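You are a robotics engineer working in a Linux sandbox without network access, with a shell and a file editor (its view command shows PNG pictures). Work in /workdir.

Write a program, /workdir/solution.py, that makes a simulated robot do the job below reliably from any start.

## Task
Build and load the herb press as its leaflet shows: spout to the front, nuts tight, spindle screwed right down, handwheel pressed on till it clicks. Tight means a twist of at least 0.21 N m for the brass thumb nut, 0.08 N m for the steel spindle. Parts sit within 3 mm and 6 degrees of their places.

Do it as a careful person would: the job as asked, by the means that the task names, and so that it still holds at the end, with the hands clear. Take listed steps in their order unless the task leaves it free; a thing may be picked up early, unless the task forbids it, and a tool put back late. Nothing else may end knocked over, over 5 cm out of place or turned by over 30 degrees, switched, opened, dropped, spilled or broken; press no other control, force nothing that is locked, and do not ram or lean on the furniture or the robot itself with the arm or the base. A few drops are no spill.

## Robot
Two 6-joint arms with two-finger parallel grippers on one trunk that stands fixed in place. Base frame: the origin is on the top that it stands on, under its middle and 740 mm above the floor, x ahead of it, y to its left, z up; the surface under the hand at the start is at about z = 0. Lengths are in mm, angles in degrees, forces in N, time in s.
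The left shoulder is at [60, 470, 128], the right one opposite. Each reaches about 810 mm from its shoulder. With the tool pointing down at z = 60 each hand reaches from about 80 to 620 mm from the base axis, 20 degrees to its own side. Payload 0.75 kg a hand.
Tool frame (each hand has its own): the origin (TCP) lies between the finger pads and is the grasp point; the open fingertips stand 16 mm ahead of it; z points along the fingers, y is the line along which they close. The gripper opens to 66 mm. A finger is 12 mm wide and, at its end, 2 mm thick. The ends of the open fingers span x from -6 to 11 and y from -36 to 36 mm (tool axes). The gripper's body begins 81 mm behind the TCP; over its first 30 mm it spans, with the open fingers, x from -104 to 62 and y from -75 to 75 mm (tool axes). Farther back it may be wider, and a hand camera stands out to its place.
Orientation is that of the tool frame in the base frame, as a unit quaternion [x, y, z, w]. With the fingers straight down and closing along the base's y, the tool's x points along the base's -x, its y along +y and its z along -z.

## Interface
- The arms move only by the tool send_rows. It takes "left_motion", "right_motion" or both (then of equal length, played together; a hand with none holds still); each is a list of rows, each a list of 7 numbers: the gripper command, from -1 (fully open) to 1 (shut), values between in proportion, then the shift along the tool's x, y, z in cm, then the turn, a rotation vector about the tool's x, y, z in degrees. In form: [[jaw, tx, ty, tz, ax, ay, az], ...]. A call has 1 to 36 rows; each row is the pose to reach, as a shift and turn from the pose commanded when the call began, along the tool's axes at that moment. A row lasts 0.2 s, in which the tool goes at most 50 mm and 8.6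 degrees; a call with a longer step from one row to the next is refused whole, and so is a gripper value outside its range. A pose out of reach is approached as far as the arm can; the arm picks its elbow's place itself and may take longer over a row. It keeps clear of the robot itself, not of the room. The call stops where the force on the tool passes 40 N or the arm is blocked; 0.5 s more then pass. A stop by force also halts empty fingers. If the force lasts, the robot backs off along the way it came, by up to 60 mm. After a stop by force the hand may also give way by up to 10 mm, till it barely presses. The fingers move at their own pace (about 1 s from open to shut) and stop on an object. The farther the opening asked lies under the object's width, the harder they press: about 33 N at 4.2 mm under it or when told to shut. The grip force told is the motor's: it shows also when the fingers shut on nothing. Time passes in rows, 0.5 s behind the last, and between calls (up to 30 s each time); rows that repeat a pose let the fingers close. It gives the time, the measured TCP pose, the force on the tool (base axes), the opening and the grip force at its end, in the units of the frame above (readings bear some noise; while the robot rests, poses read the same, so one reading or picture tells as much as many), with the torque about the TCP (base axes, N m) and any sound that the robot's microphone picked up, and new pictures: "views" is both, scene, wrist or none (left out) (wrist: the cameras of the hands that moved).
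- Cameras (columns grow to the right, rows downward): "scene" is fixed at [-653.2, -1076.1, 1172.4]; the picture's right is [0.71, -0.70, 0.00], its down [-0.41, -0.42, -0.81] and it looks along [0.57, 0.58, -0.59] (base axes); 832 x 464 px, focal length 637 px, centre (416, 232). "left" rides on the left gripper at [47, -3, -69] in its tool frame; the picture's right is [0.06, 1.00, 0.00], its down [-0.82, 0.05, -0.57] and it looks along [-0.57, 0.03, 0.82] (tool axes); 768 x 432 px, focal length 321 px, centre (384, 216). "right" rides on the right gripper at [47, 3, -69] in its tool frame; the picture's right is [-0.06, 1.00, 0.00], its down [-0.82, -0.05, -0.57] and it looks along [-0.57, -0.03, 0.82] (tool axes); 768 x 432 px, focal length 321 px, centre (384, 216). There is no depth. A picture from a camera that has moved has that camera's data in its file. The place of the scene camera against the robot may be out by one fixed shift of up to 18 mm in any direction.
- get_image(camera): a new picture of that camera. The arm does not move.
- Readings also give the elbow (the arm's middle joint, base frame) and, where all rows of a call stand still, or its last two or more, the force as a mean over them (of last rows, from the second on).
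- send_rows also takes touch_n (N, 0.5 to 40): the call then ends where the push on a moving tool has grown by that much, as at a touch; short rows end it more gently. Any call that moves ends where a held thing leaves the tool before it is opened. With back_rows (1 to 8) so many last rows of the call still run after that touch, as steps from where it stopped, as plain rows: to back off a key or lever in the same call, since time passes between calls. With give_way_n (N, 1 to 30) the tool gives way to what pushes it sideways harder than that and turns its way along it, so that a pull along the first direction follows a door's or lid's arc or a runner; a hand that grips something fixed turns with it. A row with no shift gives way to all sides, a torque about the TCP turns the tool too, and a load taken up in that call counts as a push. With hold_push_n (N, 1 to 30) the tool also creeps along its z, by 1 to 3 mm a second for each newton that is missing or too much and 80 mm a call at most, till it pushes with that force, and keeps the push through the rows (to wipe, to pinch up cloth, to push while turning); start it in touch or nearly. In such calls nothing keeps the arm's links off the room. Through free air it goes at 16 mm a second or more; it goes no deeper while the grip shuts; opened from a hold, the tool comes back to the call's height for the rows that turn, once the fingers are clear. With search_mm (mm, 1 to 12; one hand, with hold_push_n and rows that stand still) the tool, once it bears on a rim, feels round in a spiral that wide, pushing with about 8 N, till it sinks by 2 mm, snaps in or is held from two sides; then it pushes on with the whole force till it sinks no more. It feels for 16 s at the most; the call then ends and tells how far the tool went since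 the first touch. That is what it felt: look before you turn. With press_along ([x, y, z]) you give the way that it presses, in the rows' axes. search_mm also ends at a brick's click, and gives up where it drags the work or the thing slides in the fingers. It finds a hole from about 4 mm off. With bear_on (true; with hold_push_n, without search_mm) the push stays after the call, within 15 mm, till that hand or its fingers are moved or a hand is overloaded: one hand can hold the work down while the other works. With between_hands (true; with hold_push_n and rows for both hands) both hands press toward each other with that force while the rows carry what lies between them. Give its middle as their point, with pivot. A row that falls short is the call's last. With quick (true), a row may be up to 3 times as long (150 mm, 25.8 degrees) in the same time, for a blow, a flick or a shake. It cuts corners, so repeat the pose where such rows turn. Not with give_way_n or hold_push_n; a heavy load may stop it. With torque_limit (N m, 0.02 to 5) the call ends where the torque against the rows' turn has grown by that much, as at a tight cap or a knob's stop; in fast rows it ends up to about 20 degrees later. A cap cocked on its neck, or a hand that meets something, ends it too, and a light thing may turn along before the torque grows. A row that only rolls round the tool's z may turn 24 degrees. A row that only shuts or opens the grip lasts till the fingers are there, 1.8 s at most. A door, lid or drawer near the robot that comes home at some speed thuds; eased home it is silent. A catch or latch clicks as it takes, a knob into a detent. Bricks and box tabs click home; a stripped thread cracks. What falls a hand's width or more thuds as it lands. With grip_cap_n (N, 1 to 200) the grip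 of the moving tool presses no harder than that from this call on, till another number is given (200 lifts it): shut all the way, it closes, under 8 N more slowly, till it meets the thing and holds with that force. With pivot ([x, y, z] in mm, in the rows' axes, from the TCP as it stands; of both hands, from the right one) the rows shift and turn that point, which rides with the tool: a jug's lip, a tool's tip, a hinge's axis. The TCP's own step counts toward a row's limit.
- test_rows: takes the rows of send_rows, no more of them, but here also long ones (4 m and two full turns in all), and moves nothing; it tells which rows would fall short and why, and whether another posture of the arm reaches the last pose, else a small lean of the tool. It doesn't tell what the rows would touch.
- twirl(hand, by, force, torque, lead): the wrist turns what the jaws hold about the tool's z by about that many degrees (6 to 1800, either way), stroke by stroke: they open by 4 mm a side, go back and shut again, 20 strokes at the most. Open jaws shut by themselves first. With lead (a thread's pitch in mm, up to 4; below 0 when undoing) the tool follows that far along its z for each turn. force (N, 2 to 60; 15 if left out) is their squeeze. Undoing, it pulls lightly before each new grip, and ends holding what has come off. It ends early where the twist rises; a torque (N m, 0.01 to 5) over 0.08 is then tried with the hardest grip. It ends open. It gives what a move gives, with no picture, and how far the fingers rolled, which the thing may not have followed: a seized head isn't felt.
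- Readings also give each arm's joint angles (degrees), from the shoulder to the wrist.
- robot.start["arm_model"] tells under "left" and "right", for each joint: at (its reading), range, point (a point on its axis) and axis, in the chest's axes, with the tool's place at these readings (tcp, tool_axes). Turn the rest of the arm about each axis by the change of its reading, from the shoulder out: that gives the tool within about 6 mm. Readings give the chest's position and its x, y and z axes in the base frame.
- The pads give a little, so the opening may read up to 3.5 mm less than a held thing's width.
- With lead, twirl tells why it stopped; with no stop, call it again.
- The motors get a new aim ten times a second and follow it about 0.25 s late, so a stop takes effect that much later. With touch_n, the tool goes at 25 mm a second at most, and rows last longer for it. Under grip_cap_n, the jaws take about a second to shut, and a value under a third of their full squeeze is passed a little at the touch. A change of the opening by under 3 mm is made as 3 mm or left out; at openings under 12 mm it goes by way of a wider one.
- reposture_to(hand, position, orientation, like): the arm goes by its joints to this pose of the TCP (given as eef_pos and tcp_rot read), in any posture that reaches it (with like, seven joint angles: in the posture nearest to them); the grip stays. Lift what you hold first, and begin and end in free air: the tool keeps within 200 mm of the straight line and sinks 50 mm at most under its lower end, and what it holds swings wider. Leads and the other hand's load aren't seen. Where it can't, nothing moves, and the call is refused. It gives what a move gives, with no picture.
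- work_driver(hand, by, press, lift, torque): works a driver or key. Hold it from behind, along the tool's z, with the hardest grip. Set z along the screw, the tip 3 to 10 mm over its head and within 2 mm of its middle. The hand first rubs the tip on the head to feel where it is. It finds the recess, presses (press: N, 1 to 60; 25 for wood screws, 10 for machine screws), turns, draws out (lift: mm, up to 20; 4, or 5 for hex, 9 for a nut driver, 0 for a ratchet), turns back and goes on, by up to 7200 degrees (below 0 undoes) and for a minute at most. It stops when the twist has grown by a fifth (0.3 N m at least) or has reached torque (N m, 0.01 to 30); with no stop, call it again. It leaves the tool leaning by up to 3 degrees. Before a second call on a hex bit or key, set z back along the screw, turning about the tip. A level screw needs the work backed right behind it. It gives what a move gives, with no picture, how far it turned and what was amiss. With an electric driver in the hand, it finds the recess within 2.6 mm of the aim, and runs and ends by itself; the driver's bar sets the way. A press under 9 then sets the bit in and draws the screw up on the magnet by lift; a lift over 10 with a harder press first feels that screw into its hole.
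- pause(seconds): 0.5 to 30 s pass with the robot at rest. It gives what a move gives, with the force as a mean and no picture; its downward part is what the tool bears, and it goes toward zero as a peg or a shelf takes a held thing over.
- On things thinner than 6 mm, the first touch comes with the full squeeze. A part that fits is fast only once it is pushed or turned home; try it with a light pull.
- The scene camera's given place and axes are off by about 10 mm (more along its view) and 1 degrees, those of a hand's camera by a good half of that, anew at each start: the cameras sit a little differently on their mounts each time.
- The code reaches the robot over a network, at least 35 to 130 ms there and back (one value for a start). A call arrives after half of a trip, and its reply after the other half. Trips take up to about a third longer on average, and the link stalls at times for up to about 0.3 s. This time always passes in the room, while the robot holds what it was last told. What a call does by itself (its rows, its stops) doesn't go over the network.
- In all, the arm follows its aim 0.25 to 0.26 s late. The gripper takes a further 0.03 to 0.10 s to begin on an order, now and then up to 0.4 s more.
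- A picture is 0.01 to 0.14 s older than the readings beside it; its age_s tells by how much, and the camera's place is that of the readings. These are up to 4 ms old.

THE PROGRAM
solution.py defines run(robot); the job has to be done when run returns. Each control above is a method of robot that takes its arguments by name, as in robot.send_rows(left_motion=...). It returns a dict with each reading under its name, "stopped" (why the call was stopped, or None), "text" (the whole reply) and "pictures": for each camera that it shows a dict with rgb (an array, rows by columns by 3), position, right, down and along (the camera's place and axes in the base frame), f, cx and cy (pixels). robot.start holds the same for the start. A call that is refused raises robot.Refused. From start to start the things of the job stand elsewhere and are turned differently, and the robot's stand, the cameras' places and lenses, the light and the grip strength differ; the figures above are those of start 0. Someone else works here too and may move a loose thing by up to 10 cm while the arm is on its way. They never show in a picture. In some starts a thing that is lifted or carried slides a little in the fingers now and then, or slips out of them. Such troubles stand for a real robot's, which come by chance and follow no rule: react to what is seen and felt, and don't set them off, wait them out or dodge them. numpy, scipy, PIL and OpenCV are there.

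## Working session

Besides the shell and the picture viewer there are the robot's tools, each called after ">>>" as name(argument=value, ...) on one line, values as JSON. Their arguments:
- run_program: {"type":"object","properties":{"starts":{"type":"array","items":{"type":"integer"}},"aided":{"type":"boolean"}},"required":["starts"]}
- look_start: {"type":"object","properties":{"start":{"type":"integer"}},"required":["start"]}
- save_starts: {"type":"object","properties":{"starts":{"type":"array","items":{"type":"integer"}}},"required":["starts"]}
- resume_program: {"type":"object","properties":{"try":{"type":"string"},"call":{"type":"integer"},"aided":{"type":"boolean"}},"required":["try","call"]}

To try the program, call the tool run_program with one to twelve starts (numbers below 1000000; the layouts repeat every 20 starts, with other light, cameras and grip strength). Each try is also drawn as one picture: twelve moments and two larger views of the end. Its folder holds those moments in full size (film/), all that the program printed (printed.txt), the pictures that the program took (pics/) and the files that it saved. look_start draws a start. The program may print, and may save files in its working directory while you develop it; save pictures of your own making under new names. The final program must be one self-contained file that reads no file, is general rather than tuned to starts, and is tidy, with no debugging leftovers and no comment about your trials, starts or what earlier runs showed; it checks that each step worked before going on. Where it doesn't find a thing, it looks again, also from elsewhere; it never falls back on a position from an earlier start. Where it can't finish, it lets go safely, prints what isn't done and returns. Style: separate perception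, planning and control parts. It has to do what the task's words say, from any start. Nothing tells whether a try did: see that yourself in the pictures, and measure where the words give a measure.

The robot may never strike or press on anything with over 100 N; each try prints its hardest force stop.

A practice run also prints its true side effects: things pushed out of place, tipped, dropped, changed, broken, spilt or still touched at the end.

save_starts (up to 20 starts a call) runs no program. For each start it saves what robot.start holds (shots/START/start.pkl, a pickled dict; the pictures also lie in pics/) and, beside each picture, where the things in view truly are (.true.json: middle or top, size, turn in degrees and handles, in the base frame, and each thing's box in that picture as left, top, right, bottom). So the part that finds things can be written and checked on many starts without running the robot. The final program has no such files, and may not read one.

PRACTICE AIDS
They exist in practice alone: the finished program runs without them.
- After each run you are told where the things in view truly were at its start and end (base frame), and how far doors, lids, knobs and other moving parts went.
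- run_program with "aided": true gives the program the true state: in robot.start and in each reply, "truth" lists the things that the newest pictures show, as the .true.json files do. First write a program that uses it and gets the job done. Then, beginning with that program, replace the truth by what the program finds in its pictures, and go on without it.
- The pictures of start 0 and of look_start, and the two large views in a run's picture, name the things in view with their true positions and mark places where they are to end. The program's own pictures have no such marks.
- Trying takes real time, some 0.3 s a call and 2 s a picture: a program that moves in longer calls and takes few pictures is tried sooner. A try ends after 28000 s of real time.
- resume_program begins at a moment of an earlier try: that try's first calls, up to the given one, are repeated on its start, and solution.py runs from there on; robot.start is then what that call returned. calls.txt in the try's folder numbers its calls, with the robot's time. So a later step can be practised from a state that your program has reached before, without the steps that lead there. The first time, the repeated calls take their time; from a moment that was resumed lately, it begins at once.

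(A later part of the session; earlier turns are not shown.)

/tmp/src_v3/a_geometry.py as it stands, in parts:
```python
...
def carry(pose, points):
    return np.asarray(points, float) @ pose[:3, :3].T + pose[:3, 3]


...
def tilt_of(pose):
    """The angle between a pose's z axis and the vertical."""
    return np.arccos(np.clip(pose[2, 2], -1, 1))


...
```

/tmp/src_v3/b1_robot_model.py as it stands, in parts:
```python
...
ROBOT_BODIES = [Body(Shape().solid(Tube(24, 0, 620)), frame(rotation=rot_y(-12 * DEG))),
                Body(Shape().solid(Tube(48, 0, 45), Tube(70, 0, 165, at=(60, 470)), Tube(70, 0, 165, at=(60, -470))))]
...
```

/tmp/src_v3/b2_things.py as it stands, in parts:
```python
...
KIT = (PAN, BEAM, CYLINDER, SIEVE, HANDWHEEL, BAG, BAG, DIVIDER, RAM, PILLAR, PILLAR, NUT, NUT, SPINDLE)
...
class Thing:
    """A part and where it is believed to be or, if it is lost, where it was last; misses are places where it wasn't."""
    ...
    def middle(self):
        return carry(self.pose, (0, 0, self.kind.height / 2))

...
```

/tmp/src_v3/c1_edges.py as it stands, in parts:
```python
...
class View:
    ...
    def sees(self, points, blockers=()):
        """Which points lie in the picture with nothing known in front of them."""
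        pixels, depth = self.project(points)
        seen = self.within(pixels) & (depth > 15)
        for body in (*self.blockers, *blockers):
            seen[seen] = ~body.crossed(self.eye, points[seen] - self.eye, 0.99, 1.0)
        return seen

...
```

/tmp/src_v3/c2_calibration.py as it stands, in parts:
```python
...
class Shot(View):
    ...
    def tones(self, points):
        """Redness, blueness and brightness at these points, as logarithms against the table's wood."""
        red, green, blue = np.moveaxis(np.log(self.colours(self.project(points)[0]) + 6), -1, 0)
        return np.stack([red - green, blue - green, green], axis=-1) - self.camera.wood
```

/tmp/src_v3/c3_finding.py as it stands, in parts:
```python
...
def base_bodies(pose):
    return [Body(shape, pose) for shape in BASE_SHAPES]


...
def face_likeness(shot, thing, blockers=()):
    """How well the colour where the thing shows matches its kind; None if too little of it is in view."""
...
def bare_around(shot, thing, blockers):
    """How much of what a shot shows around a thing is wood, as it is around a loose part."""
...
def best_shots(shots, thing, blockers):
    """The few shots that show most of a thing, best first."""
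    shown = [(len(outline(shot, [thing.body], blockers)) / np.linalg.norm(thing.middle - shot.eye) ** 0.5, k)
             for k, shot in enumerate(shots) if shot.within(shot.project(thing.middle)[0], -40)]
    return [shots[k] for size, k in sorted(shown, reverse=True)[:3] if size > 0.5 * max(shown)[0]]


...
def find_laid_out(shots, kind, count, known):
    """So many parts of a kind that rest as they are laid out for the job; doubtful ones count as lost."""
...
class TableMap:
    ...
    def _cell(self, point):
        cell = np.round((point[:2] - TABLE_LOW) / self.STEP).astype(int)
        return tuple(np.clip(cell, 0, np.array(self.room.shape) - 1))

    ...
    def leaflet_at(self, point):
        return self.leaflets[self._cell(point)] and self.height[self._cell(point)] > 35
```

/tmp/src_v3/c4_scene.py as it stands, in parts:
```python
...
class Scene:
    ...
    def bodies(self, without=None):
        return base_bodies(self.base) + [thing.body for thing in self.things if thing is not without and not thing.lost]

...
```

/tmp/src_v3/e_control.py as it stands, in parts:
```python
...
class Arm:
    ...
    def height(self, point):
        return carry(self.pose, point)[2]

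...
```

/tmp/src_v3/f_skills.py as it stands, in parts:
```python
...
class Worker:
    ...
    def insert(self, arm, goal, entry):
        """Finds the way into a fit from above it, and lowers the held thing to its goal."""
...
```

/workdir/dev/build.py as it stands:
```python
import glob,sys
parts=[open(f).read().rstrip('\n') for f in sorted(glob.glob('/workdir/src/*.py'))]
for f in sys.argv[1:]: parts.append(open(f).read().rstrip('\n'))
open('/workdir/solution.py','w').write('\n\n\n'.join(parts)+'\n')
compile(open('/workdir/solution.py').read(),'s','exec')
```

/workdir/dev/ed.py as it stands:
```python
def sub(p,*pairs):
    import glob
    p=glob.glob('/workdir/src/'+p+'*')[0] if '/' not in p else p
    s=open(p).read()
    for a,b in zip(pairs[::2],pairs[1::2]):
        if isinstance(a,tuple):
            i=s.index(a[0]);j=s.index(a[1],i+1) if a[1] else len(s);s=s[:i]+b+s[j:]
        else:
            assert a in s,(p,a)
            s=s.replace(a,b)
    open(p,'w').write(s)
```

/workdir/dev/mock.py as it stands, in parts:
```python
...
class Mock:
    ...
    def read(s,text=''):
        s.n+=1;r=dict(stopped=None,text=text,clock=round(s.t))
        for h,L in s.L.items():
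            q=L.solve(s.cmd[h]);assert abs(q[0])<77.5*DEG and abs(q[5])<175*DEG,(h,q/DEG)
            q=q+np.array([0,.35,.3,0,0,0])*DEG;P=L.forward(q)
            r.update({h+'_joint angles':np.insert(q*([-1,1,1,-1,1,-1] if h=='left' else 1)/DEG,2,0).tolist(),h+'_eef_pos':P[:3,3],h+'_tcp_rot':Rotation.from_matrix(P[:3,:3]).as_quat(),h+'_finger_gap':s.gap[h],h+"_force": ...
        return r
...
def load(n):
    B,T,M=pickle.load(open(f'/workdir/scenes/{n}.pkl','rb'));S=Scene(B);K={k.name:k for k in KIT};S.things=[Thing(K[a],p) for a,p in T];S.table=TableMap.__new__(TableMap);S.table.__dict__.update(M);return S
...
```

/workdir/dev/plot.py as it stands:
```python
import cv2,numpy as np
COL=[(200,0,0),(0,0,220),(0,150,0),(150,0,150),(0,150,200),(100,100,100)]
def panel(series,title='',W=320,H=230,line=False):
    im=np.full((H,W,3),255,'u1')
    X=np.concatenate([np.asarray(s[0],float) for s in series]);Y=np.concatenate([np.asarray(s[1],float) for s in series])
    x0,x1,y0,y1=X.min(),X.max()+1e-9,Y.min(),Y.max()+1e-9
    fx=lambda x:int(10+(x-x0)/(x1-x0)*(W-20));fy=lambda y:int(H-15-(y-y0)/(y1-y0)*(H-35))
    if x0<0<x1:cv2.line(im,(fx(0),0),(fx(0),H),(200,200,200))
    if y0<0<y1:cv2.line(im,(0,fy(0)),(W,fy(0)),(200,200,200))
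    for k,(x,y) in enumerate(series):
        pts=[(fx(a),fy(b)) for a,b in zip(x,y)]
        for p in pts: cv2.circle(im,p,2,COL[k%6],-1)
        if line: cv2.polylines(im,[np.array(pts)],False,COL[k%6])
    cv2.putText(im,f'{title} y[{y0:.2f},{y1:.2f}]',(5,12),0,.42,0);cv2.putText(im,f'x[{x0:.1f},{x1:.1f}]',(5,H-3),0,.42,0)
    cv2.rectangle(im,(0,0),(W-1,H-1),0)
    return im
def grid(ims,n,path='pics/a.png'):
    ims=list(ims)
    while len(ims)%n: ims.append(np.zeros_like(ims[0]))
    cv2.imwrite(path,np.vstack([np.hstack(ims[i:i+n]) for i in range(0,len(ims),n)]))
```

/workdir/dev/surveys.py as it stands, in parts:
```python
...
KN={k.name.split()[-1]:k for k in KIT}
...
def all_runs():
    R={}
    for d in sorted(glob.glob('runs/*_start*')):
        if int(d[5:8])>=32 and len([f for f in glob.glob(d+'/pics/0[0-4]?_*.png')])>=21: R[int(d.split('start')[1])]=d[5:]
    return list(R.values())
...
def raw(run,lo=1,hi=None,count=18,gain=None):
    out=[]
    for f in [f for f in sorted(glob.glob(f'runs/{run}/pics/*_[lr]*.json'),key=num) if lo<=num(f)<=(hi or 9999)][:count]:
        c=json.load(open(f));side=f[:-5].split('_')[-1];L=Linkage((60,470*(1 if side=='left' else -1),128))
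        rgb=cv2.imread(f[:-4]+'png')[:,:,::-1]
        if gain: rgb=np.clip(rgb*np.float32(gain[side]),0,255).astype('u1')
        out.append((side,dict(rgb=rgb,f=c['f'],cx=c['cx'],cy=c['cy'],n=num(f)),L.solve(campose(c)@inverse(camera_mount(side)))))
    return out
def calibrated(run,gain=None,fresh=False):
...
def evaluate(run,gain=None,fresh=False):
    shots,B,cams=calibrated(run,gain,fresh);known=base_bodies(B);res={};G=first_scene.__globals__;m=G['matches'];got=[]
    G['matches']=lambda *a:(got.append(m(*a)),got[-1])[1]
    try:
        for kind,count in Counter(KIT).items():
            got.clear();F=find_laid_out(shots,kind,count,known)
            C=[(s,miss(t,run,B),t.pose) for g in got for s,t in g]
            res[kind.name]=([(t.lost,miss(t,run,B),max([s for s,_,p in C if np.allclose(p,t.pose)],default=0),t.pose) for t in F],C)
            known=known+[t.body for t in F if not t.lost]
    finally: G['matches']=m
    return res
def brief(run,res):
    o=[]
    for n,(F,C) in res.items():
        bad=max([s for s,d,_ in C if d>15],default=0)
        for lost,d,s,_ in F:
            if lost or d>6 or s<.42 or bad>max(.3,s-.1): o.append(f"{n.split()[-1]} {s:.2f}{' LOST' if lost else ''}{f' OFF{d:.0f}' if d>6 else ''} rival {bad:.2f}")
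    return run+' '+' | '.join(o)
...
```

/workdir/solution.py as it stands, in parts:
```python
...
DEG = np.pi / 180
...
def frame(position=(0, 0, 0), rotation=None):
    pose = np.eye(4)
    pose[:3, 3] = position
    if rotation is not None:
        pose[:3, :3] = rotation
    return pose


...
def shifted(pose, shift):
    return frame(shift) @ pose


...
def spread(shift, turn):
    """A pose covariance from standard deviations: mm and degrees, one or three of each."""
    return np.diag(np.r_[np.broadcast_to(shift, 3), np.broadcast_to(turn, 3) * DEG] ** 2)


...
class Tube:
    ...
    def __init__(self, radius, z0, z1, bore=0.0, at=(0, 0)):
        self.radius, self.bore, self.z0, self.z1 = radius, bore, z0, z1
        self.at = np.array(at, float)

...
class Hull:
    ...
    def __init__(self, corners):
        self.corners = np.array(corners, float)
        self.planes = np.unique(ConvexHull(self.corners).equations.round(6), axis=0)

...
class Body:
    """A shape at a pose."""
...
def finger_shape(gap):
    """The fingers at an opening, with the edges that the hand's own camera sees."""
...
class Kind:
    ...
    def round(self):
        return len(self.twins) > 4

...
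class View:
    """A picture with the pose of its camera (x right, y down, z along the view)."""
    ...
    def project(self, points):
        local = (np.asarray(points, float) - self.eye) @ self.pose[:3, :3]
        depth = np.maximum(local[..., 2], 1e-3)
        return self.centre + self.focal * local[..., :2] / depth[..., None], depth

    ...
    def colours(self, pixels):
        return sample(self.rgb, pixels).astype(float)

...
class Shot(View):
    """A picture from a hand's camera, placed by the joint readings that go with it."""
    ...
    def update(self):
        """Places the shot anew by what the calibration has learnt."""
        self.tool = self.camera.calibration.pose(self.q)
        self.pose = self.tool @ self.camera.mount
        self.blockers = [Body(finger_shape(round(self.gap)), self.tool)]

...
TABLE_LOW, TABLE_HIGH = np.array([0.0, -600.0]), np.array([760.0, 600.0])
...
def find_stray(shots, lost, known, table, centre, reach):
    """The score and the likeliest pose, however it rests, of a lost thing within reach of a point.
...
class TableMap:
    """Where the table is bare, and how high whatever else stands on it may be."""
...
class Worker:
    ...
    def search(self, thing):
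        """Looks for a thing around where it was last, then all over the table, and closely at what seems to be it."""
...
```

```bash
cd /workdir && sleep 150; cat /tmp/o0 /tmp/o1 | wc -l; cat /tmp/o0 /tmp/o1 | sort | awk 'NF>1' | grep -E "^05[5-8]"; cat > dev/t9.py <<'EOF'
from surveys import *
A={}
for run in all_runs()[::2]+['058_start43004']:
    if not os.path.exists(f'/tmp/res_old_{run}.pkl'): continue
    shots,B,cams=calibrated(run);res=pickle.load(open(f'/tmp/res_old_{run}.pkl','rb'))
    things=[Thing(KN[n.split()[-1]],p) for n,(F,C) in res.items() for l,d,_,p in F if d<6]
    for t in things:
        known=base_bodies(B)+[o.body for o in things if o is not t]
        for shot in best_shots(shots,t,known):
            cloud,up=t.kind.shape.cloud,tilt_of(t.pose)<.3
            pts=carry(t.pose,(cloud[cloud[:,2]>t.kind.face-10] if up else cloud)*[.85,.85,1]);pts=pts[shot.sees(pts,known)]
            if len(pts)>8: A.setdefault((t.kind.name,up),[]).append((*np.percentile(shot.tones(pts)[:,2],[20,50,80]),face_likeness(shot,t,known),bare_around(shot,t,known)))
for k,a in A.items():
    a=np.array(a);print(k,len(a),*[f'{n} {np.percentile(a[:,i],[2,50,98])}' for i,n in enumerate(('b20','b50','b80','col','bare'))])
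EOF
timeout 400 python3 dev/t9.py
```

```text
69
055_start11011 cylinder 0.42 rival 0.00
055_start14002 cylinder 0.39 rival 0.00
056_start15004 spindle 0.26 LOST OFF320 rival 0.26
056_start20013 cylinder 0.40 rival 0.00 | spindle 0.38 rival 0.28
056_start23016 cylinder 0.39 rival 0.00
057_start34004 spindle 0.27 LOST OFF321 rival 0.27
057_start35006 cylinder 0.39 rival 0.07
057_start37010 spindle 0.29 LOST rival 0.21
057_start39013 spindle 0.40 rival 0.21
057_start40015 spindle 0.41 rival 0.24
057_start41016 cylinder 0.41 rival 0.00
058_start43004 spindle 0.25 LOST OFF321 rival 0.25
058_start44000 pan 0.33 LOST rival 0.00 | cylinder 0.34 rival 0.16 | ram 0.35 OFF636 rival 0.35
058_start48010 spindle 0.38 rival 0.33
('drip pan', np.True_) 108 b20 [-0.34 -0.13  0.22] b50 [-0.17  0.02  0.34] b80 [-0.08  0.1   0.4 ] col [0.8 1.  1. ] bare [0.98 1.   1.  ]
('crossbeam', np.True_) 108 b20 [-0.63 -0.41 -0.29] b50 [-0.55 -0.36 -0.21] b80 [-0.49 -0.33 -0.18] col [0.73 0.94 0.96] bare [0.59 1.   1.  ]
('cylinder', np.True_) 108 b20 [-1.28 -0.84 -0.68] b50 [-0.83 -0.66 -0.55] b80 [-0.73 -0.49 -0.16] col [0.35 0.85 0.97] bare [0.95 1.   1.  ]
('sieve', np.True_) 103 b20 [-0.89 -0.62 -0.37] b50 [-0.61 -0.46 -0.24] b80 [-0.49 -0.33 -0.06] col [0.71 0.85 0.95] bare [0.87 0.95 1.  ]
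('handwheel', np.True_) 107 b20 [-1.12 -0.99 -0.81] b50 [-1.01 -0.89 -0.7 ] b80 [-0.96 -0.81 -0.63] col [0.91 1.   1.  ] bare [0.92 1.   1.  ]
('herb bag', np.True_) 216 b20 [-0.99 -0.81 -0.69] b50 [-0.91 -0.76 -0.64] b80 [-0.86 -0.7  -0.58] col [0.92 0.99 1.  ] bare [0.97 1.   1.  ]
('divider', np.True_) 108 b20 [0.16 0.28 0.41] b50 [0.16 0.3  0.42] b80 [0.17 0.3  0.42] col [1. 1. 1.] bare [0.97 1.   1.  ]
('ram', np.True_) 105 b20 [-0.49 -0.27  0.09] b50 [-0.33 -0.12  0.27] b80 [-0.27 -0.06  0.37] col [0.76 0.97 1.  ] bare [1. 1. 1.]
('pillar', np.True_) 214 b20 [-1.79 -1.48 -1.26] b50 [-1.45 -1.25 -1.03] b80 [-1.16 -0.96 -0.73] col [0.79 0.92 1.  ] bare [0.85 0.99 1.  ]
('thumb nut', np.True_) 216 b20 [-1.25 -0.67 -0.18] b50 [-0.53 -0.29 -0.09] b80 [-0.47 -0.27 -0.06] col [0.66 0.82 0.93] bare [0.85 0.98 1.  ]
('spindle', np.True_) 75 b20 [-0.52 -0.36 -0.16] b50 [-0.31 -0.18  0.01] b80 [-0.19 -0.08  0.11] col [0.75 0.87 0.94] bare [0.75 0.94 0.99]
('spindle', np.False_) 27 b20 [-0.7  -0.56 -0.45] b50 [-0.42 -0.27 -0.2 ] b80 [-0.18 -0.05  0.14] col [0.57 0.66 0.76] bare [0.93 1.   1.  ]
```

```bash
cd /workdir && grep -c " find " runs/*/trace.txt | grep -v ":0" | tr '\n' ' '; ls runs/*/log.pkl | sed -n '/runs\/03[4-9]\|runs\/0[45]/p' | tr '\n' ' '; grep -h " find " runs/04[0-9]*/trace.txt | cut -c1-190 | head -12; python3 - <<'EOF'
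import sys;sys.path.insert(0,'dev')
from core import *
print({k.name:len(k.shape.corners) for k in KIT})
EOF
```

```text
runs/017_start1/trace.txt:7 runs/017_start15/trace.txt:3 runs/017_start2/trace.txt:4 runs/032_start3/trace.txt:14 runs/032_start5/trace.txt:1 runs/032_start7/trace.txt:8 runs/032_start8/trace.txt:4 runs/033_start23/trace.txt:1 runs/034_start21/trace.txt:15 runs/034_start28/trace.txt:19 runs/035_start1/trace.txt:146 runs/035_start6/trace.txt:88 runs/036_start15/trace.txt:28 runs/036_start2/trace.txt:4 runs/037_start4/trace.txt:8 runs/037_start5/trace.txt:12 runs/038_start15/trace.txt:4 runs/039_start13/trace.txt:6 runs/039_start6/trace.txt:2 runs/040_start13/trace.txt:4 runs/040_start4/trace.txt:4 runs/041_start5/trace.txt:2 runs/042_start9/trace.txt:2 runs/046_start10/trace.txt:2 runs/047_start10/trace.txt:4 runs/048_start16/trace.txt:107 runs/049_start16/trace.txt:2 runs/049_start17/trace.txt:2 runs/052_start3004/trace.txt:2 runs/052_start4016/trace.txt:2 runs/053_start24/trace.txt:4 runs/053_start3004/trace.txt:7 runs/034_start21/log.pkl runs/034_start28/log.pkl runs/035_start1/log.pkl runs/035_start6/log.pkl runs/036_start15/log.pkl runs/036_start2/log.pkl runs/037_start4/log.pkl runs/037_start5/log.pkl runs/038_start15/log.pkl runs/038_start2/log.pkl runs/039_start13/log.pkl runs/039_start6/log.pkl runs/040_start13/log.pkl runs/040_start4/log.pkl runs/041_start1/log.pkl runs/041_start5/log.pkl runs/042_start8/log.pkl runs/042_start9/log.pkl runs/044_start9/log.pkl runs/045_start18/log.pkl runs/045_start19/log.pkl runs/046_start10/log.pkl runs/046_start11/log.pkl runs/047_start10/log.pkl runs/047_start12/log.pkl runs/048_start14/log.pkl runs/048_start16/log.pkl runs/049_start16/log.pkl runs/049_start17/log.pkl runs/052_start3004/log.pkl runs/052_start4016/log.pkl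 runs/053_start24/log.pkl runs/053_start3004/log.pkl   #123 pic33 0.57/514 [0.0 -0.2 0.4]  #125 pic34 0.52/314 [0.2 0.3 0.2]  find 2 0.5 [124.5 78.3 0.0][0.0 0.0 0.0] 0  err[0.5 -0.7 0.0] true[124 79 30] tilt 0
  #127 pic35 0.72/39 [-0.2 -0.1 -0.1]  #129 pic36 0.49/299 [-0.3 -0.4 0.4]  find 4 0.54 [124.0 78.2 0.0][0.0 0.0 0.0] 0  err[0.0 -0.8 0.0] true[124 79 30] tilt 0
  #352 pic84 0.65/188 [-0.0 0.3 -0.1]  #354 pic85 0.59/455 [0.2 0.1 -0.7]  find 2 0.72 [-52.7 -153.2 0.0][0.0 0.0 90.3] 0  err[0.3 -0.2 -0.0] true[-53 -153 9] tilt 0 yaw 0.0
  #356 pic86 0.56/269 [0.5 0.2 0.1]  #358 pic87 0.54/311 [0.3 0.6 0.4]  find 4 0.64 [-52.5 -153.0 0.0][0.0 0.0 90.3] 0  err[0.5 0.0 0.0] true[-53 -153 9] tilt 0 yaw 0.0
  #43 pic18 0.65/193 [-0.0 -0.4 0.2]  #45 pic19 0.57/412 [-0.1 -0.2 -0.1]  find 2 0.31 [108.3 169.2 4.6][-52.3 -21.6 -157.5] 81  err[-0.9 2.0 -0.5] true[75 153 11] tilt 81
  #47 pic20 0.57/186 [-0.2 -0.5 0.1]  #49 pic21 0.58/471 [0.0 -0.2 -0.2]  find 4 0.41 [110.3 164.6 4.6][-53.9 -17.1 -162.4] 81  err[-0.0 0.4 -0.5] true[75 153 11] tilt 81
  #796 pic146 0.50/218 [0.3 0.0 0.2]  #798 pic147 0.60/256 [-0.2 -0.2 0.2]  find 2 0.33 [-208.5 82.5 4.6][43.2 36.5 40.2] 81  err[-1.3 1.4 -0.5] true[-179 105 11] tilt 81
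  #800 pic148 0.00/0   #802 pic149 0.43/128 [0.2 -0.5 0.2]  find 4 0.39 [-205.0 78.4 4.6][40.1 39.9 44.9] 81  err[0.3 -0.4 -0.5] true[-179 105 11] tilt 81
  #190 pic51 0.68/118 [0.1 -0.0 -0.1]  #192 pic52 0.61/591 [0.1 -0.0 -0.4]  find 2 0.78 [68.4 -181.8 0.0][0.0 0.0 0.0] 0  err[0.4 1.2 0.0] true[68 -183 10] tilt 0
  #194 pic53 0.58/388 [-0.1 0.4 -0.1]  #196 pic54 0.52/164 [-0.4 0.3 -0.0]  find 4 0.76 [68.3 -182.1 0.0][0.0 0.0 0.0] 0  err[0.3 0.9 0.0] true[68 -183 10] tilt 0
  #176 pic49 0.00/0   #178 pic50 0.61/434 [0.1 0.5 0.4]  find 2 0.77 [101.8 -274.7 0.0][0.0 0.0 0.0] 0  err[-0.2 0.3 0.0] true[102 -275 10] tilt 0
  #180 pic51 0.56/204 [0.2 0.5 0.6]  #182 pic52 0.00/0   find 4 0.76 [102.2 -274.1 0.0][0.0 0.0 0.0] 0  err[0.2 0.9 0.0] true[102 -275 10] tilt 0
{'drip pan': 112, 'crossbeam': 8, 'cylinder': 54, 'sieve': 64, 'handwheel': 98, 'herb bag': 82, 'divider': 48, 'ram': 58, 'pillar': 20, 'thumb nut': 39, 'spindle': 40}
```

```bash
cd /workdir && python3 - <<'EOF'
import sys
sys.path.insert(0,'dev')
from ed import sub
sub('c2_','''        """Redness, blueness and brightness at these points, as logarithms against the table's wood."""
        red, green, blue = np.moveaxis(np.log(self.colours(self.project(points)[0]) + 6), -1, 0)
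        return np.stack([red - green, blue - green, green], axis=-1) - self.camera.wood
''','''        """Redness, blueness and brightness at these points, as logarithms against the table's wood.

        Overexposed red and green are made up for as in a colour between the wood's and white.
        """
        red, green, blue = np.moveaxis(np.log(self.colours(self.project(points)[0]) + 6), -1, 0)
        redness, blueness, _ = wood = self.camera.wood
        pale = np.interp(blue, (OVEREXPOSED - 0.15, OVEREXPOSED), (0, 0.22))
        green = np.where(np.minimum(red, green) > OVEREXPOSED, np.maximum(green, blue - blueness - pale), green)
        pale = np.maximum(blue - green - blueness, 0)
        red = np.where(red > OVEREXPOSED, np.maximum(red, green + redness - 0.68 * pale), red)
        return np.stack([red - green, blue - green, green], axis=-1) - wood
''')
sub('b2_','''RED = (0.6, 1.2), (0.03, 0.28), (-1.4, -0.2)
''','''RED = (0.6, 1.2), (0.03, 0.28), (-1.4, -0.2)
OVEREXPOSED = math.log(255)
''','''MIRROR = ''','''DULL_STEEL = (-0.2, -0.1), (0.12, 0.32), (-0.7, 0.0)
MIRROR = ''','''BOARD_TOP, (81,), 27)''','''BOARD_TOP, (81,), 27, side_tone=DULL_STEEL)''')
sub('c3_','''    """Takes the commonest colour on the table's plane as that of its wood."""
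''','''    """Takes the commonest colour on the table's plane as that of its wood; the hue where it isn't overexposed."""
''','''        camera.wood = np.median(tones, axis=0)
        tones = tones[np.linalg.norm((tones - camera.wood) * [1, 1, 0.3], axis=1) < 0.2]
''','''        wood = np.median(tones, axis=0)
        tones = tones[np.linalg.norm((tones - wood) * [1, 1, 0.3], axis=1) < 0.2]
    red = tones[:, 0] + tones[:, 2]
    camera.wood = np.r_[np.median(tones[red <= max(OVEREXPOSED, np.quantile(red, 0.05)), :2], axis=0), wood[2]]
''','''    return wooden.mean() if len(tones) else 1.0
''','''    return np.append(wooden, np.ones(len(points) // 8)).mean()
''','''0.5 + 0.7 * bare_around(shot, thing, blockers)''','''0.1 + 1.15 * bare_around(shot, thing, blockers)''',
'''count + 4, TABLE_LOW''','''count + 13, TABLE_LOW''',
'''        for trust, option in ((1.0, Thing(kind, shifted(thing.pose, shift))), (0.92, free)):
''','''        leaning = np.interp(abs(tilt_of(free.pose) - tilt_of(thing.pose)) / DEG, (20, 50), (0.92, 0.6))
        for trust, option in ((1.0, Thing(kind, shifted(thing.pose, shift))), (leaning, free)):
''','''    A match counts for less where the thing was missed before, and on a leaflet, which shows such things too.
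''','''    A match counts for less if it leans far, where the thing was missed before, and on a leaflet, which shows
    such things too.
''')
EOF
python3 dev/build.py; cat > dev/replay.py <<'EOF'
# replays logged searches with the old and the new finder: python3 dev/replay.py k n
import os;os.environ['OMP_NUM_THREADS']=os.environ['OPENBLAS_NUM_THREADS']='1'
import sys,types,pickle,re,glob,numpy as np,cv2
cv2.setNumThreads(1)
def mod(name,f):
    m=types.ModuleType(name);sys.modules[name]=m;exec(compile(open(f).read(),name,'exec'),m.__dict__);return m
M=[mod('old','/tmp/solution_v3.py'),mod('new','solution.py')]
def lv(m,p):
    s=m.Shot.__new__(m.Shot);m.View.__init__(s,dict(rgb=cv2.imdecode(p['jpg'],1)[:,:,::-1],f=p['f'],cx=384,cy=216),p['tool']@p['mount'],[m.Body(m.finger_shape(round(p['gap'])),p['tool'])])
    s.tool=p['tool'];s.camera=type('C',(),dict(wood=p['wood']));s.doubt=lambda pt:m.spread(.5,.1);return s
cases=[]
for tr in sorted(glob.glob('runs/0[345]*/trace.txt')):
    run=tr.split('/')[1]
    if not os.path.exists(f'runs/{run}/log.pkl') or int(run[:3])<33: continue
    ids=[];seen=[]
    for l in open(tr):
        ids+=map(int,re.findall(r'pic(\d+)',l));f=re.search(r'find (\d+) ([\d.]+) \[(.*?)\].* err\[(.*?)\] true\[(.*?)\] tilt (\S+)',l)
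        if f and int(f[1])>=4 and np.linalg.norm(np.array(f[4].split(),float))<12 and (f[5] not in seen):
            seen.append(f[5]);cases.append((run,ids[-4:],np.array(f[5].split(),float),f[6],f[2]))
for run,ids,c,tilt,was in cases[int(sys.argv[1])::int(sys.argv[2])]:
    P,B=pickle.load(open(f'runs/{run}/log.pkl','rb'));o=np.array([350,round(B[1,3]/50)*50,0])
    T=[t for i in ids for t in P[i]['truth'] or [] if np.linalg.norm(t['centre']-o-c)<2.5]
    if not T: continue
    c=c+B[:3,3];out=[]
    for m in M:
        K={k.name:k for k in m.KIT};kind=[k for k in m.KIT if k.name.split()[-1]==T[0]['name'].split()[-1]][0]
        things=P[ids[-1]]['things'];me=min([i for i,(n,p) in enumerate(things) if n==kind.name],key=lambda i:np.linalg.norm(things[i][1][:2,3]-c[:2]))
        known=m.base_bodies(B)+m.ROBOT_BODIES+[m.Body(K[n].shape,p) for i,(n,p) in enumerate(things) if i!=me]
        tb=m.TableMap.__new__(m.TableMap);tb.__dict__.update(pickle.load(open(f'runs/{run}/scene.pkl','rb'))[2])
        if not hasattr(tb,'leaflets'): tb.leaflets=tb.height>90
        for use,reach in((ids[:2],170),(ids,45+kind.span)):
            s,p=m.find_stray([lv(m,P[i]) for i in use],m.Thing(kind,m.frame(),misses=[np.zeros(3)]),known,tb,c+[9,-7,0],reach);t=m.Thing(kind,p)
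            out.append(f'{s:.2f}/{np.linalg.norm(t.middle-(p[:3,0]*10.5 if kind is m.PAN else 0)-c):.0f}/{m.tilt_of(p)/m.DEG:.0f}')
    print(run,kind.name,(c-B[:3,3]).round(),'tilt',tilt,'far old/new',out[0],out[2],' near',out[1],out[3],flush=True)
EOF
(timeout 570 python3 dev/replay.py 0 2 > /tmp/r0 2>&1 & timeout 570 python3 dev/replay.py 1 2 > /tmp/r1 2>&1; wait); sort /tmp/r0 /tmp/r1
```

```text
035_start1 cylinder [-209.  250.   25.] tilt 90 far old/new 0.47/1/90 0.47/1/90  near 0.47/1/90 0.47/1/90
035_start6 drip pan [-100. -257.   10.] tilt 0 far old/new 0.62/0/0 0.62/0/0  near 0.61/0/0 0.61/0/0
035_start6 sieve [ 30. 118.  13.] tilt 16 far old/new 0.63/1/15 0.63/1/15  near 0.66/1/16 0.66/1/16
035_start6 sieve [ 31. 115.  13.] tilt 16 far old/new 0.64/1/16 0.64/1/16  near 0.66/0/17 0.66/0/17
036_start15 handwheel [-138.  225.   28.] tilt 90 far old/new 0.62/1/90 0.62/1/90  near 0.58/1/90 0.58/1/90
036_start15 pillar [-150.  287.    9.] tilt 90 far old/new 0.76/0/90 0.76/0/90  near 0.73/0/90 0.73/0/90
036_start15 ram [  16. -330.   15.] tilt 180 far old/new 0.42/1/180 0.42/1/180  near 0.40/1/179 0.40/1/179
036_start15 ram [  37. -263.   16.] tilt 122 far old/new 0.43/1/122 0.43/1/122  near 0.42/1/122 0.42/1/122
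036_start15 ram [  40. -288.   15.] tilt 0 far old/new 0.54/1/0 0.54/1/0  near 0.57/1/0 0.57/1/0
036_start15 ram [  48. -266.   15.] tilt 121 far old/new 0.32/136/112 0.32/136/112  near 0.45/4/122 0.45/4/122
036_start15 ram [  49. -265.   16.] tilt 122 far old/new 0.42/1/122 0.42/1/122  near 0.41/1/122 0.41/1/122
036_start2 cylinder [-209.  201.   25.] tilt 90 far old/new 0.46/1/90 0.46/1/90  near 0.45/1/90 0.45/1/90
036_start2 thumb nut [ 51. 280.  18.] tilt 0 far old/new 0.35/78/90 0.32/78/90  near 0.27/57/90 0.24/58/90
037_start4 handwheel [-116.  221.   27.] tilt 90 far old/new 0.50/0/90 0.50/0/90  near 0.47/0/90 0.47/0/90
037_start4 handwheel [-117.  269.    9.] tilt 180 far old/new 0.63/3/0 0.63/3/0  near 0.59/1/180 0.59/1/180
037_start4 herb bag [ -41. -331.   22.] tilt 90 far old/new 0.73/1/100 0.73/1/100  near 0.73/0/99 0.73/0/99
037_start4 thumb nut [-132.  118.   14.] tilt 90 far old/new 0.43/0/90 0.43/0/90  near 0.46/0/90 0.46/0/90
037_start5 sieve [-116.   79.   30.] tilt 90 far old/new 0.58/0/90 0.58/0/90  near 0.55/0/90 0.55/0/90
037_start5 sieve [-18. 264.  27.] tilt 0 far old/new 0.71/0/0 0.71/0/0  near 0.71/0/0 0.71/0/0
037_start5 sieve [-237.  170.    5.] tilt 180 far old/new 0.64/1/180 0.64/1/180  near 0.62/1/180 0.62/1/180
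037_start5 thumb nut [-121.   82.   14.] tilt 90 far old/new 0.54/1/90 0.54/1/90  near 0.53/1/90 0.53/1/90
037_start5 thumb nut [-126.  111.    8.] tilt 180 far old/new 0.64/2/180 0.64/2/180  near 0.58/2/180 0.58/2/180
038_start15 handwheel [-142.   54.    9.] tilt 0 far old/new 0.61/1/0 0.61/1/0  near 0.59/1/0 0.59/1/0
038_start15 herb bag [102.  10.  10.] tilt 0 far old/new 0.75/0/0 0.75/0/0  near 0.72/0/0 0.72/0/0
039_start13 ram [ 242. -296.   15.] tilt 0 far old/new 0.63/1/0 0.63/1/0  near 0.60/1/0 0.60/1/0
039_start13 spindle [ 34. 124.  11.] tilt 81 far old/new 0.43/1/81 0.43/5/80  near 0.43/1/81 0.42/1/81
039_start6 spindle [ 59. 202.  47.] tilt 0 far old/new 0.50/1/0 0.50/1/0  near 0.49/1/0 0.48/1/0
040_start13 crossbeam [ -53. -153.    9.] tilt 0 far old/new 0.72/0/0 0.72/0/0  near 0.63/1/0 0.63/1/0
040_start13 cylinder [124.  79.  30.] tilt 0 far old/new 0.50/1/0 0.50/1/0  near 0.54/1/0 0.54/1/0
040_start4 spindle [ 75. 153.  11.] tilt 81 far old/new 0.31/2/81 0.31/2/81  near 0.41/1/81 0.41/1/81
040_start4 spindle [-179.  105.   11.] tilt 81 far old/new 0.33/2/81 0.33/2/81  near 0.39/1/81 0.39/1/81
041_start5 herb bag [  68. -183.   10.] tilt 0 far old/new 0.78/1/0 0.78/1/0  near 0.76/1/0 0.76/1/0
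042_start9 herb bag [ 102. -275.   10.] tilt 0 far old/new 0.77/0/0 0.77/0/0  near 0.76/1/0 0.76/1/0
046_start10 spindle [-154.   82.   11.] tilt 81 far old/new 0.32/6/90 0.31/6/90  near 0.38/1/81 0.38/1/81
047_start10 herb bag [  93. -227.   10.] tilt 0 far old/new 0.76/1/0 0.76/1/0  near 0.75/0/0 0.75/0/0
047_start10 spindle [-154.   95.   11.] tilt 81 far old/new 0.38/1/81 0.38/1/81  near 0.36/1/81 0.36/1/81
048_start16 herb bag [ 297. -164.   10.] tilt 0 far old/new 0.04/157/66 0.03/160/90  near 0.00/654/0 0.00/654/0
048_start16 herb bag [-3. 43. 45.] tilt 155 far old/new 0.59/0/25 0.55/0/25  near 0.49/1/128 0.45/2/90
049_start16 herb bag [ 221. -183.   10.] tilt 0 far old/new 0.75/1/0 0.75/1/0  near 0.74/0/0 0.74/0/0
049_start17 drip pan [-107. -272.   10.] tilt 0 far old/new 0.60/1/0 0.60/1/0  near 0.61/1/0 0.61/1/0
052_start3004 herb bag [137.  93.  10.] tilt 0 far old/new 0.74/1/0 0.74/1/0  near 0.70/1/0 0.70/1/0
052_start4016 handwheel [-210.  201.    9.] tilt 0 far old/new 0.63/1/0 0.63/1/0  near 0.60/1/0 0.60/1/0
053_start24 spindle [-178.   90.   11.] tilt 81 far old/new 0.39/1/81 0.37/1/81  near 0.41/1/81 0.41/1/81
053_start3004 spindle [ 75. 153.  11.] tilt 81 far old/new 0.00/435/0 0.00/435/0  near 0.50/1/81 0.48/1/81
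```

```bash
cd /workdir && cat > dev/false.py <<'EOF'
from surveys import *
run=sys.argv[1];groups=eval(sys.argv[2])
shots,B,cams=calibrated(run);res=evaluate(run);print(brief(run,res),{h:c.wood.round(3) for h,c in cams.items()},flush=True)
known=base_bodies(B)+[Body(KN[n.split()[-1]].shape,p) for n,(F,C) in res.items() for _,_,_,p in F]
table=TableMap(shots,known)
for lo,hi,c in groups:
    S=[Shot(p,cams[s],q,66.) for s,p,q in raw(run,lo,hi,99)];o=[]
    for kind in KN.values():
        s,p=find_stray(S,Thing(kind,frame(),misses=[np.zeros(3)]),known+ROBOT_BODIES,table,np.array([*c,0.]),150)
        if s>.2:o.append(f'{kind.name} {s:.2f} {Thing(kind,p).middle.round()} {tilt_of(p)/DEG:.0f}')
    print(lo,hi,len(S),*o,sep=' | ',flush=True)
EOF
python3 - <<'EOF'
import glob,json
for f in sorted(glob.glob('/workdir/runs/058_start44000/pics/*.json')):
    n=int(f.split('/')[-1].split('_')[0])
    if 48<n<112:
        c=json.load(open(f));p,a=c['position'],c['along'];print(n,[round(p[i]-a[i]*p[2]/a[2]) for i in(0,1)],round(p[2]),end='; ')
EOF
(timeout 570 python3 dev/false.py 058_start43004 "[(51,65,(330,420)),(659,665,(330,430)),(687,693,(450,480)),(700,706,(250,440))]" > /tmp/r0 2>&1 & timeout 570 python3 dev/false.py 058_start44000 "[]" > /tmp/r1 2>&1; wait); echo; cat /tmp/r0 /tmp/r1
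```

```text
51 [180, -160] 230; 54 [154, -152] 232; 57 [284, -122] 232; 59 [259, -112] 231; 62 [288, -407] 232; 64 [276, -385] 231; 67 [-25, -328] 289; 70 [508, -137] 232; 72 [492, -113] 232; 76 [273, 119] 217; 78 [287, 139] 219; 83 [502, -412] 230; 85 [502, -382] 233; 89 [499, 127] 219; 91 [505, 153] 218; 94 [283, 398] 220; 96 [280, 423] 218; 100 [-56, 381] 279; 104 [501, 406] 218; 106 [495, 426] 219; 111 [178, -162] 231; 
058_start43004 spindle 0.36 rival 0.25 {'left': array([ 0.08, -0.22,  5.08]), 'right': array([ 0.1 , -0.22,  5.07])}
51 | 65 | 6 | sieve 0.26 [339. 284.  27.] 102 | herb bag 0.34 [403. 508.  21.] 90 | divider 0.22 [239. 432.   3.] 0 | ram 0.27 [465. 435.  22.] 90 | pillar 0.34 [268. 420.   9.] 90
659 | 665 | 4 | herb bag 0.27 [406. 511.  21.] 90 | divider 0.27 [241. 432.   3.] 0 | ram 0.33 [231. 433.  15.] 122 | pillar 0.25 [268. 441.   9.] 90
687 | 693 | 4 | cylinder 0.27 [529. 442.  40.] 94 | herb bag 0.33 [313. 596.  32.] 78 | divider 0.37 [492. 434.   2.] 0 | ram 0.31 [533. 431.  23.] 38
700 | 706 | 4 | herb bag 0.27 [394. 508.  21.] 90 | divider 0.24 [330. 433.   6.] 17 | ram 0.26 [241. 432.  15.] 0 | pillar 0.38 [268. 420.   9.] 90
058_start44000  {'left': array([ 0.15, -0.29,  5.35]), 'right': array([ 0.14, -0.29,  5.55])}
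```

```bash
cd /workdir && grep -n "leaflet_at\|leaflets" -r src && python3 - <<'EOF'
import sys
sys.path.insert(0,'dev')
from ed import sub
sub('c3_','''            trust *= 0.5 if table.leaflet_at(option.middle) else 1
''','''            trust *= table.trust_at(option.middle)
''','''    A match counts for less if it leans far, where the thing was missed before, and on a leaflet, which shows
    such things too.
''','''    A match counts for less if it leans far, where the thing was missed before, and on other things.
''','''    def leaflet_at(self, point):
        return self.leaflets[self._cell(point)] and self.height[self._cell(point)] > 35
''','''    def trust_at(self, point):
        """What a match of a part is worth at a point: leaflets show such parts, and foreign things may resemble them."""
        cell = self._cell(point)
        return 0.5 if self.leaflets[cell] and self.height[cell] > 35 else 0.7 if self.foreign[cell] else 1.0
''','''        self.leaflets = self._find_leaflets(''','''        self.foreign = self._large_patches(clutter & (beside > 60))
        self.leaflets = self._find_leaflets(''','''    def _find_leaflets(self, clutter, pale):
''','''    def _large_patches(self, cells):
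        labels, _ = ndimage.label(cells)
        return ndimage.binary_dilation(cells & (np.bincount(labels.ravel())[labels] * self.STEP ** 2 > 5000))

    def _find_leaflets(self, clutter, pale):
''')
EOF
cat > dev/t9.py <<'EOF'
from surveys import *
ims=[]
for run in sys.argv[1:]:
    shots,B,cams=calibrated(run);res=pickle.load(open(f'/tmp/res_old_{run}.pkl','rb'))
    known=base_bodies(B)+[Body(KN[n.split()[-1]].shape,p) for n,(F,C) in res.items() for _,d,_,p in F if d<6]
    T=TableMap(shots,known);im=np.zeros((*T.height.shape,3),'u1');im[T.room>0]=(90,140,170);im[T.height>0]=(60,60,60);im[T.foreign]=(0,0,200);im[T.leaflets]=(255,255,255)
    for b in known:
        for p in b.cloud: im[T._cell(p)]=(0,200,0)
    im=cv2.resize(im[::-1,::-1],None,fx=2,fy=2,interpolation=0);cv2.putText(im,run,(4,14),0,.5,(0,255,255));ims.append(im)
grid(ims,3)
EOF
timeout 300 python3 dev/t9.py 058_start43004 058_start44000 056_start24017 056_start18009 056_start21014 058_start50019
```

```text
src/c3_finding.py:239:            trust *= 0.5 if table.leaflet_at(option.middle) else 1
src/c3_finding.py:271:        self.leaflets = self._find_leaflets(clutter, level_maps(shots, self.points, STEEL)[0])
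src/c3_finding.py:272:        run = (np.cumsum(self.leaflets, axis=0)[self.leaflets] + 1) * self.STEP
src/c3_finding.py:273:        self.height[self.leaflets] = np.minimum(self.LEAFLET_SLOPE * run, self.LEAFLET_HEIGHT)
src/c3_finding.py:276:    def _find_leaflets(self, clutter, pale):
src/c3_finding.py:277:        """The large, pale patches of clutter: leaflets that lean away from the robot."""
src/c3_finding.py:298:    def leaflet_at(self, point):
src/c3_finding.py:299:        return self.leaflets[self._cell(point)] and self.height[self._cell(point)] > 35
```

View /workdir/pics/a.png

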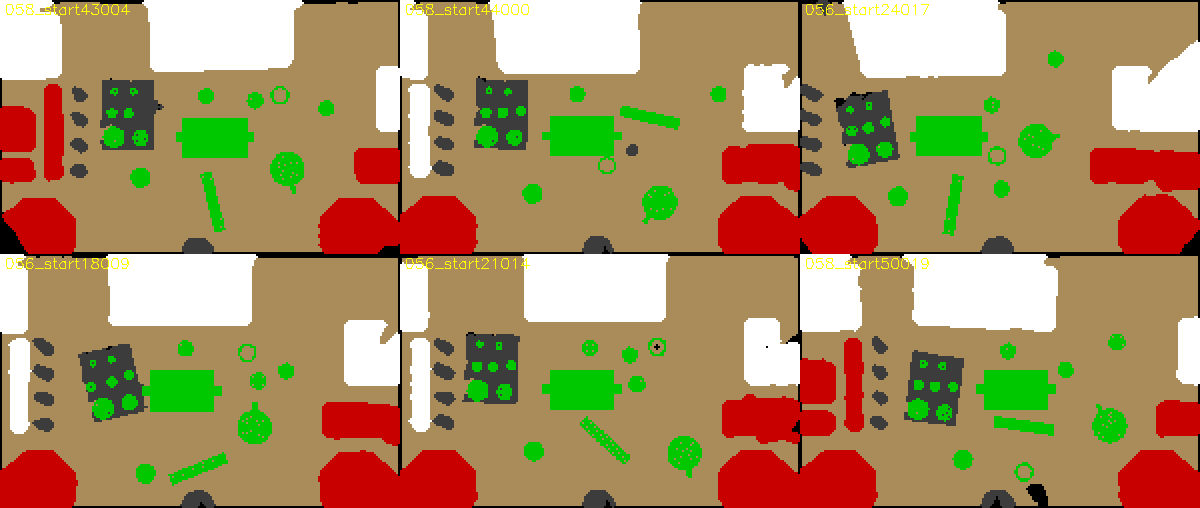

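```bash
cd /workdir && python3 dev/build.py && (timeout 575 python3 dev/surveys.py new 0 2 > /tmp/n0 2>&1 & timeout 575 python3 dev/surveys.py new 1 2 > /tmp/n1 2>&1; wait); cat /tmp/n0 /tmp/n1 | wc -l; cat /tmp/n0 /tmp/n1 | sort | awk 'NF>1'
```

```text
60
032_start7 cylinder 0.37 rival 0.00
033_start23 spindle 0.41 rival 0.30
038_start2 cylinder 0.39 rival 0.00
039_start6 cylinder 0.41 rival 0.07
040_start4 spindle 0.30 LOST rival 0.24
045_start18 cylinder 0.41 rival 0.00
046_start11 cylinder 0.40 rival 0.00
047_start10 spindle 0.35 rival 0.32
050_start1013 cylinder 0.38 rival 0.08 | spindle 0.36 rival 0.27
052_start4016 cylinder 0.41 rival 0.00
053_start24 cylinder 0.41 rival 0.00 | spindle 0.34 rival 0.26
053_start3004 cylinder 0.39 rival 0.12 | spindle 0.41 rival 0.26
054_start6010 spindle 0.38 rival 0.24
055_start11011 cylinder 0.42 rival 0.00
055_start14002 cylinder 0.39 rival 0.00
056_start15004 spindle 0.37 rival 0.26
056_start20013 cylinder 0.40 rival 0.00 | spindle 0.38 rival 0.22
056_start23016 cylinder 0.39 rival 0.00
057_start34004 spindle 0.39 rival 0.27
057_start35006 cylinder 0.39 rival 0.06
057_start37010 spindle 0.29 LOST rival 0.24
057_start39013 spindle 0.40 rival 0.22
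057_start40015 spindle 0.41 rival 0.22
057_start41016 cylinder 0.41 rival 0.00
```

```bash
cd /workdir && (timeout 300 python3 dev/surveys.py new 0 2 42019 43004 44000 45001 46003 47008 48010 49016 50019 > /tmp/n0 2>&1 & timeout 300 python3 dev/surveys.py new 1 2 42019 43004 44000 45001 46003 47008 48010 49016 50019 > /tmp/n1 2>&1; wait); cat /tmp/n0 /tmp/n1 | sort; python3 - <<'EOF'
import sys;sys.path.insert(0,'dev')
from surveys import *
worst={}
for f in sorted(glob.glob('/tmp/res_new_*.pkl')):
    res=pickle.load(open(f,'rb'))
    for n,(F,C) in res.items():
        for s,d,p in C:
            if d>15: worst.setdefault(n,[]).append((round(s,2),f[13:-4],round(d),Thing(KN[n.split()[-1]],p).middle.round().tolist(),round(tilt_of(p)/DEG),round(min(x[2] for x in F),2)))
for n,w in worst.items():
    w.sort(reverse=True);print(n);[print('   ',*x) for x in w[:9 if n=='spindle' else 2]]
EOF
```

```text
057_start42019 
058_start43004 spindle 0.36 rival 0.25
058_start44000 
058_start45001 
058_start46003 
058_start47008 
058_start48010 spindle 0.37 rival 0.34
058_start49016 
058_start50019 
ram
    0.34 055_start9001 538 [238.0, 478.0, 15.0] 0 0.52
    0.33 057_start34004 602 [483.0, 434.0, 15.0] 0 0.53
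pillar
    0.28 039_start6 562 [27.0, -56.0, 59.0] 0 0.74
    0.25 040_start13 543 [57.0, -1.0, 59.0] 0 0.68
spindle
    0.36 057_start33003 38 [415.0, 144.0, 10.0] 81 0.5
    0.34 058_start48010 410 [529.0, 587.0, 10.0] 81 0.37
    0.34 058_start46003 37 [414.0, 143.0, 10.0] 81 0.49
    0.32 054_start7000 715 [39.0, -367.0, 10.0] 81 0.54
    0.32 047_start10 409 [529.0, 588.0, 10.0] 81 0.35
    0.31 056_start21014 481 [9.0, 23.0, 10.0] 81 0.54
    0.31 054_start5003 38 [414.0, 145.0, 10.0] 81 0.44
    0.3 039_start6 331 [532.0, 557.0, 10.0] 81 0.54
    0.3 033_start23 38 [415.0, 146.0, 10.0] 81 0.41
cylinder
    0.15 057_start39013 309 [412.0, 530.0, 30.0] 0 0.46
    0.14 057_start34004 767 [230.0, 484.0, 30.0] 0 0.49
drip pan
    0.24 047_start10 450 [25.0, -8.0, 10.0] 0 0.55
```

```bash
cd /workdir && python3 - <<'EOF'
import sys
sys.path.insert(0,'dev')
from ed import sub
sub('c3_','lost=score < 0.34','lost=score < 0.38')
sub('c4_','find_laid_out(every, kind, count, scene.bodies())','find_laid_out(every, kind, count, scene.bodies() + ROBOT_BODIES)')
EOF
sed -i 's/known=base_bodies(B);res={}/known=base_bodies(B)+ROBOT_BODIES;res={}/' dev/surveys.py
cat > dev/gain.py <<'EOF'
from surveys import *
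CASES=[(r,g,c) for r,(g,c) in zip(all_runs()[int(sys.argv[3])::3],itertools.cycle([(245,(1,1,1)),(80,(1,1,1)),(235,(1.13,1,.93)),(235,(.9,1,1.08)),(260,(1,1,1)),(225,(1.08,1,1.08))]))]
for run,g,cast in CASES[int(sys.argv[1])::int(sys.argv[2])]:
    _,_,cams=calibrated(run);was={h:c.wood for h,c in cams.items()}
    gain={h:np.array(cast)*g/(np.exp(w[2])-6) for h,w in was.items()}
    try: res=evaluate(run,gain,True);print(g,cast,brief(run,res),flush=True)
    except Trouble as e: print(g,cast,run,'TROUBLE',e,flush=True)
EOF
(timeout 575 python3 dev/gain.py 0 2 1 > /tmp/n0 2>&1 & timeout 575 python3 dev/gain.py 1 2 1 > /tmp/n1 2>&1; wait); cat /tmp/n0 /tmp/n1 | sort
```

```text
225 (1.08, 1, 1.08) 045_start18 cylinder 0.42 rival 0.00
225 (1.08, 1, 1.08) 055_start11011 
225 (1.08, 1, 1.08) 057_start34004 spindle 0.39 rival 0.27
235 (0.9, 1, 1.08) 033_start20 
235 (0.9, 1, 1.08) 053_start24 spindle 0.35 LOST rival 0.25
235 (0.9, 1, 1.08) 056_start22015 
235 (0.9, 1, 1.08) 058_start46003 
235 (1.13, 1, 0.93) 032_start7 pan 0.18 LOST rival 0.07 | cylinder 0.08 LOST rival 0.07 | sieve 0.14 LOST rival 0.08 | bag 0.19 LOST rival 0.10 | bag 0.17 LOST rival 0.10 | divider 0.21 LOST rival 0.00 | ram 0.17 LOST OFF691 rival 0.17 | pillar 0.14 LOST rival 0.00 | pillar 0.10 LOST rival 0.00 | nut 0.10 LOST OFF111 rival 0.10 | nut 0.08 LOST OFF182 rival 0.10 | spindle 0.11 LOST OFF689 rival 0.11
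235 (1.13, 1, 0.93) 050_start2009 TROUBLE the base of the press was not found
235 (1.13, 1, 0.93) 056_start19012 pan 0.18 LOST OFF270 rival 0.18 | crossbeam 0.41 rival 0.05 | cylinder 0.12 LOST rival 0.06 | sieve 0.09 LOST rival 0.05 | bag 0.17 LOST rival 0.15 | bag 0.16 LOST rival 0.15 | divider 0.20 LOST rival 0.00 | pillar 0.13 LOST OFF385 rival 0.13 | pillar 0.09 LOST OFF506 rival 0.13 | nut 0.11 LOST rival 0.08 | nut 0.11 LOST rival 0.08 | spindle 0.09 LOST OFF248 rival 0.09
235 (1.13, 1, 0.93) 058_start43004 spindle 0.37 LOST rival 0.25
245 (1, 1, 1) 040_start13 
245 (1, 1, 1) 046_start11 cylinder 0.42 rival 0.00
245 (1, 1, 1) 055_start14002 cylinder 0.40 rival 0.00
245 (1, 1, 1) 057_start37010 spindle 0.31 LOST rival 0.20
260 (1, 1, 1) 034_start28 pan 0.30 LOST rival 0.00
260 (1, 1, 1) 054_start7000 cylinder 0.16 LOST rival 0.08 | sieve 0.15 LOST rival 0.13 | bag 0.21 LOST rival 0.18 | bag 0.21 LOST rival 0.18 | divider 0.21 LOST rival 0.00 | pillar 0.16 LOST OFF527 rival 0.16 | pillar 0.11 LOST OFF508 rival 0.16 | nut 0.14 LOST OFF214 rival 0.14 | nut 0.10 LOST OFF157 rival 0.14 | spindle 0.19 LOST OFF374 rival 0.19
260 (1, 1, 1) 057_start31000 pan 0.33 LOST rival 0.00
260 (1, 1, 1) 058_start49016 
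80 (1, 1, 1) 032_start3 
80 (1, 1, 1) 049_start16 cylinder 0.40 rival 0.00
80 (1, 1, 1) 056_start16006 cylinder 0.39 rival 0.05
80 (1, 1, 1) 057_start40015 spindle 0.37 LOST rival 0.20
```

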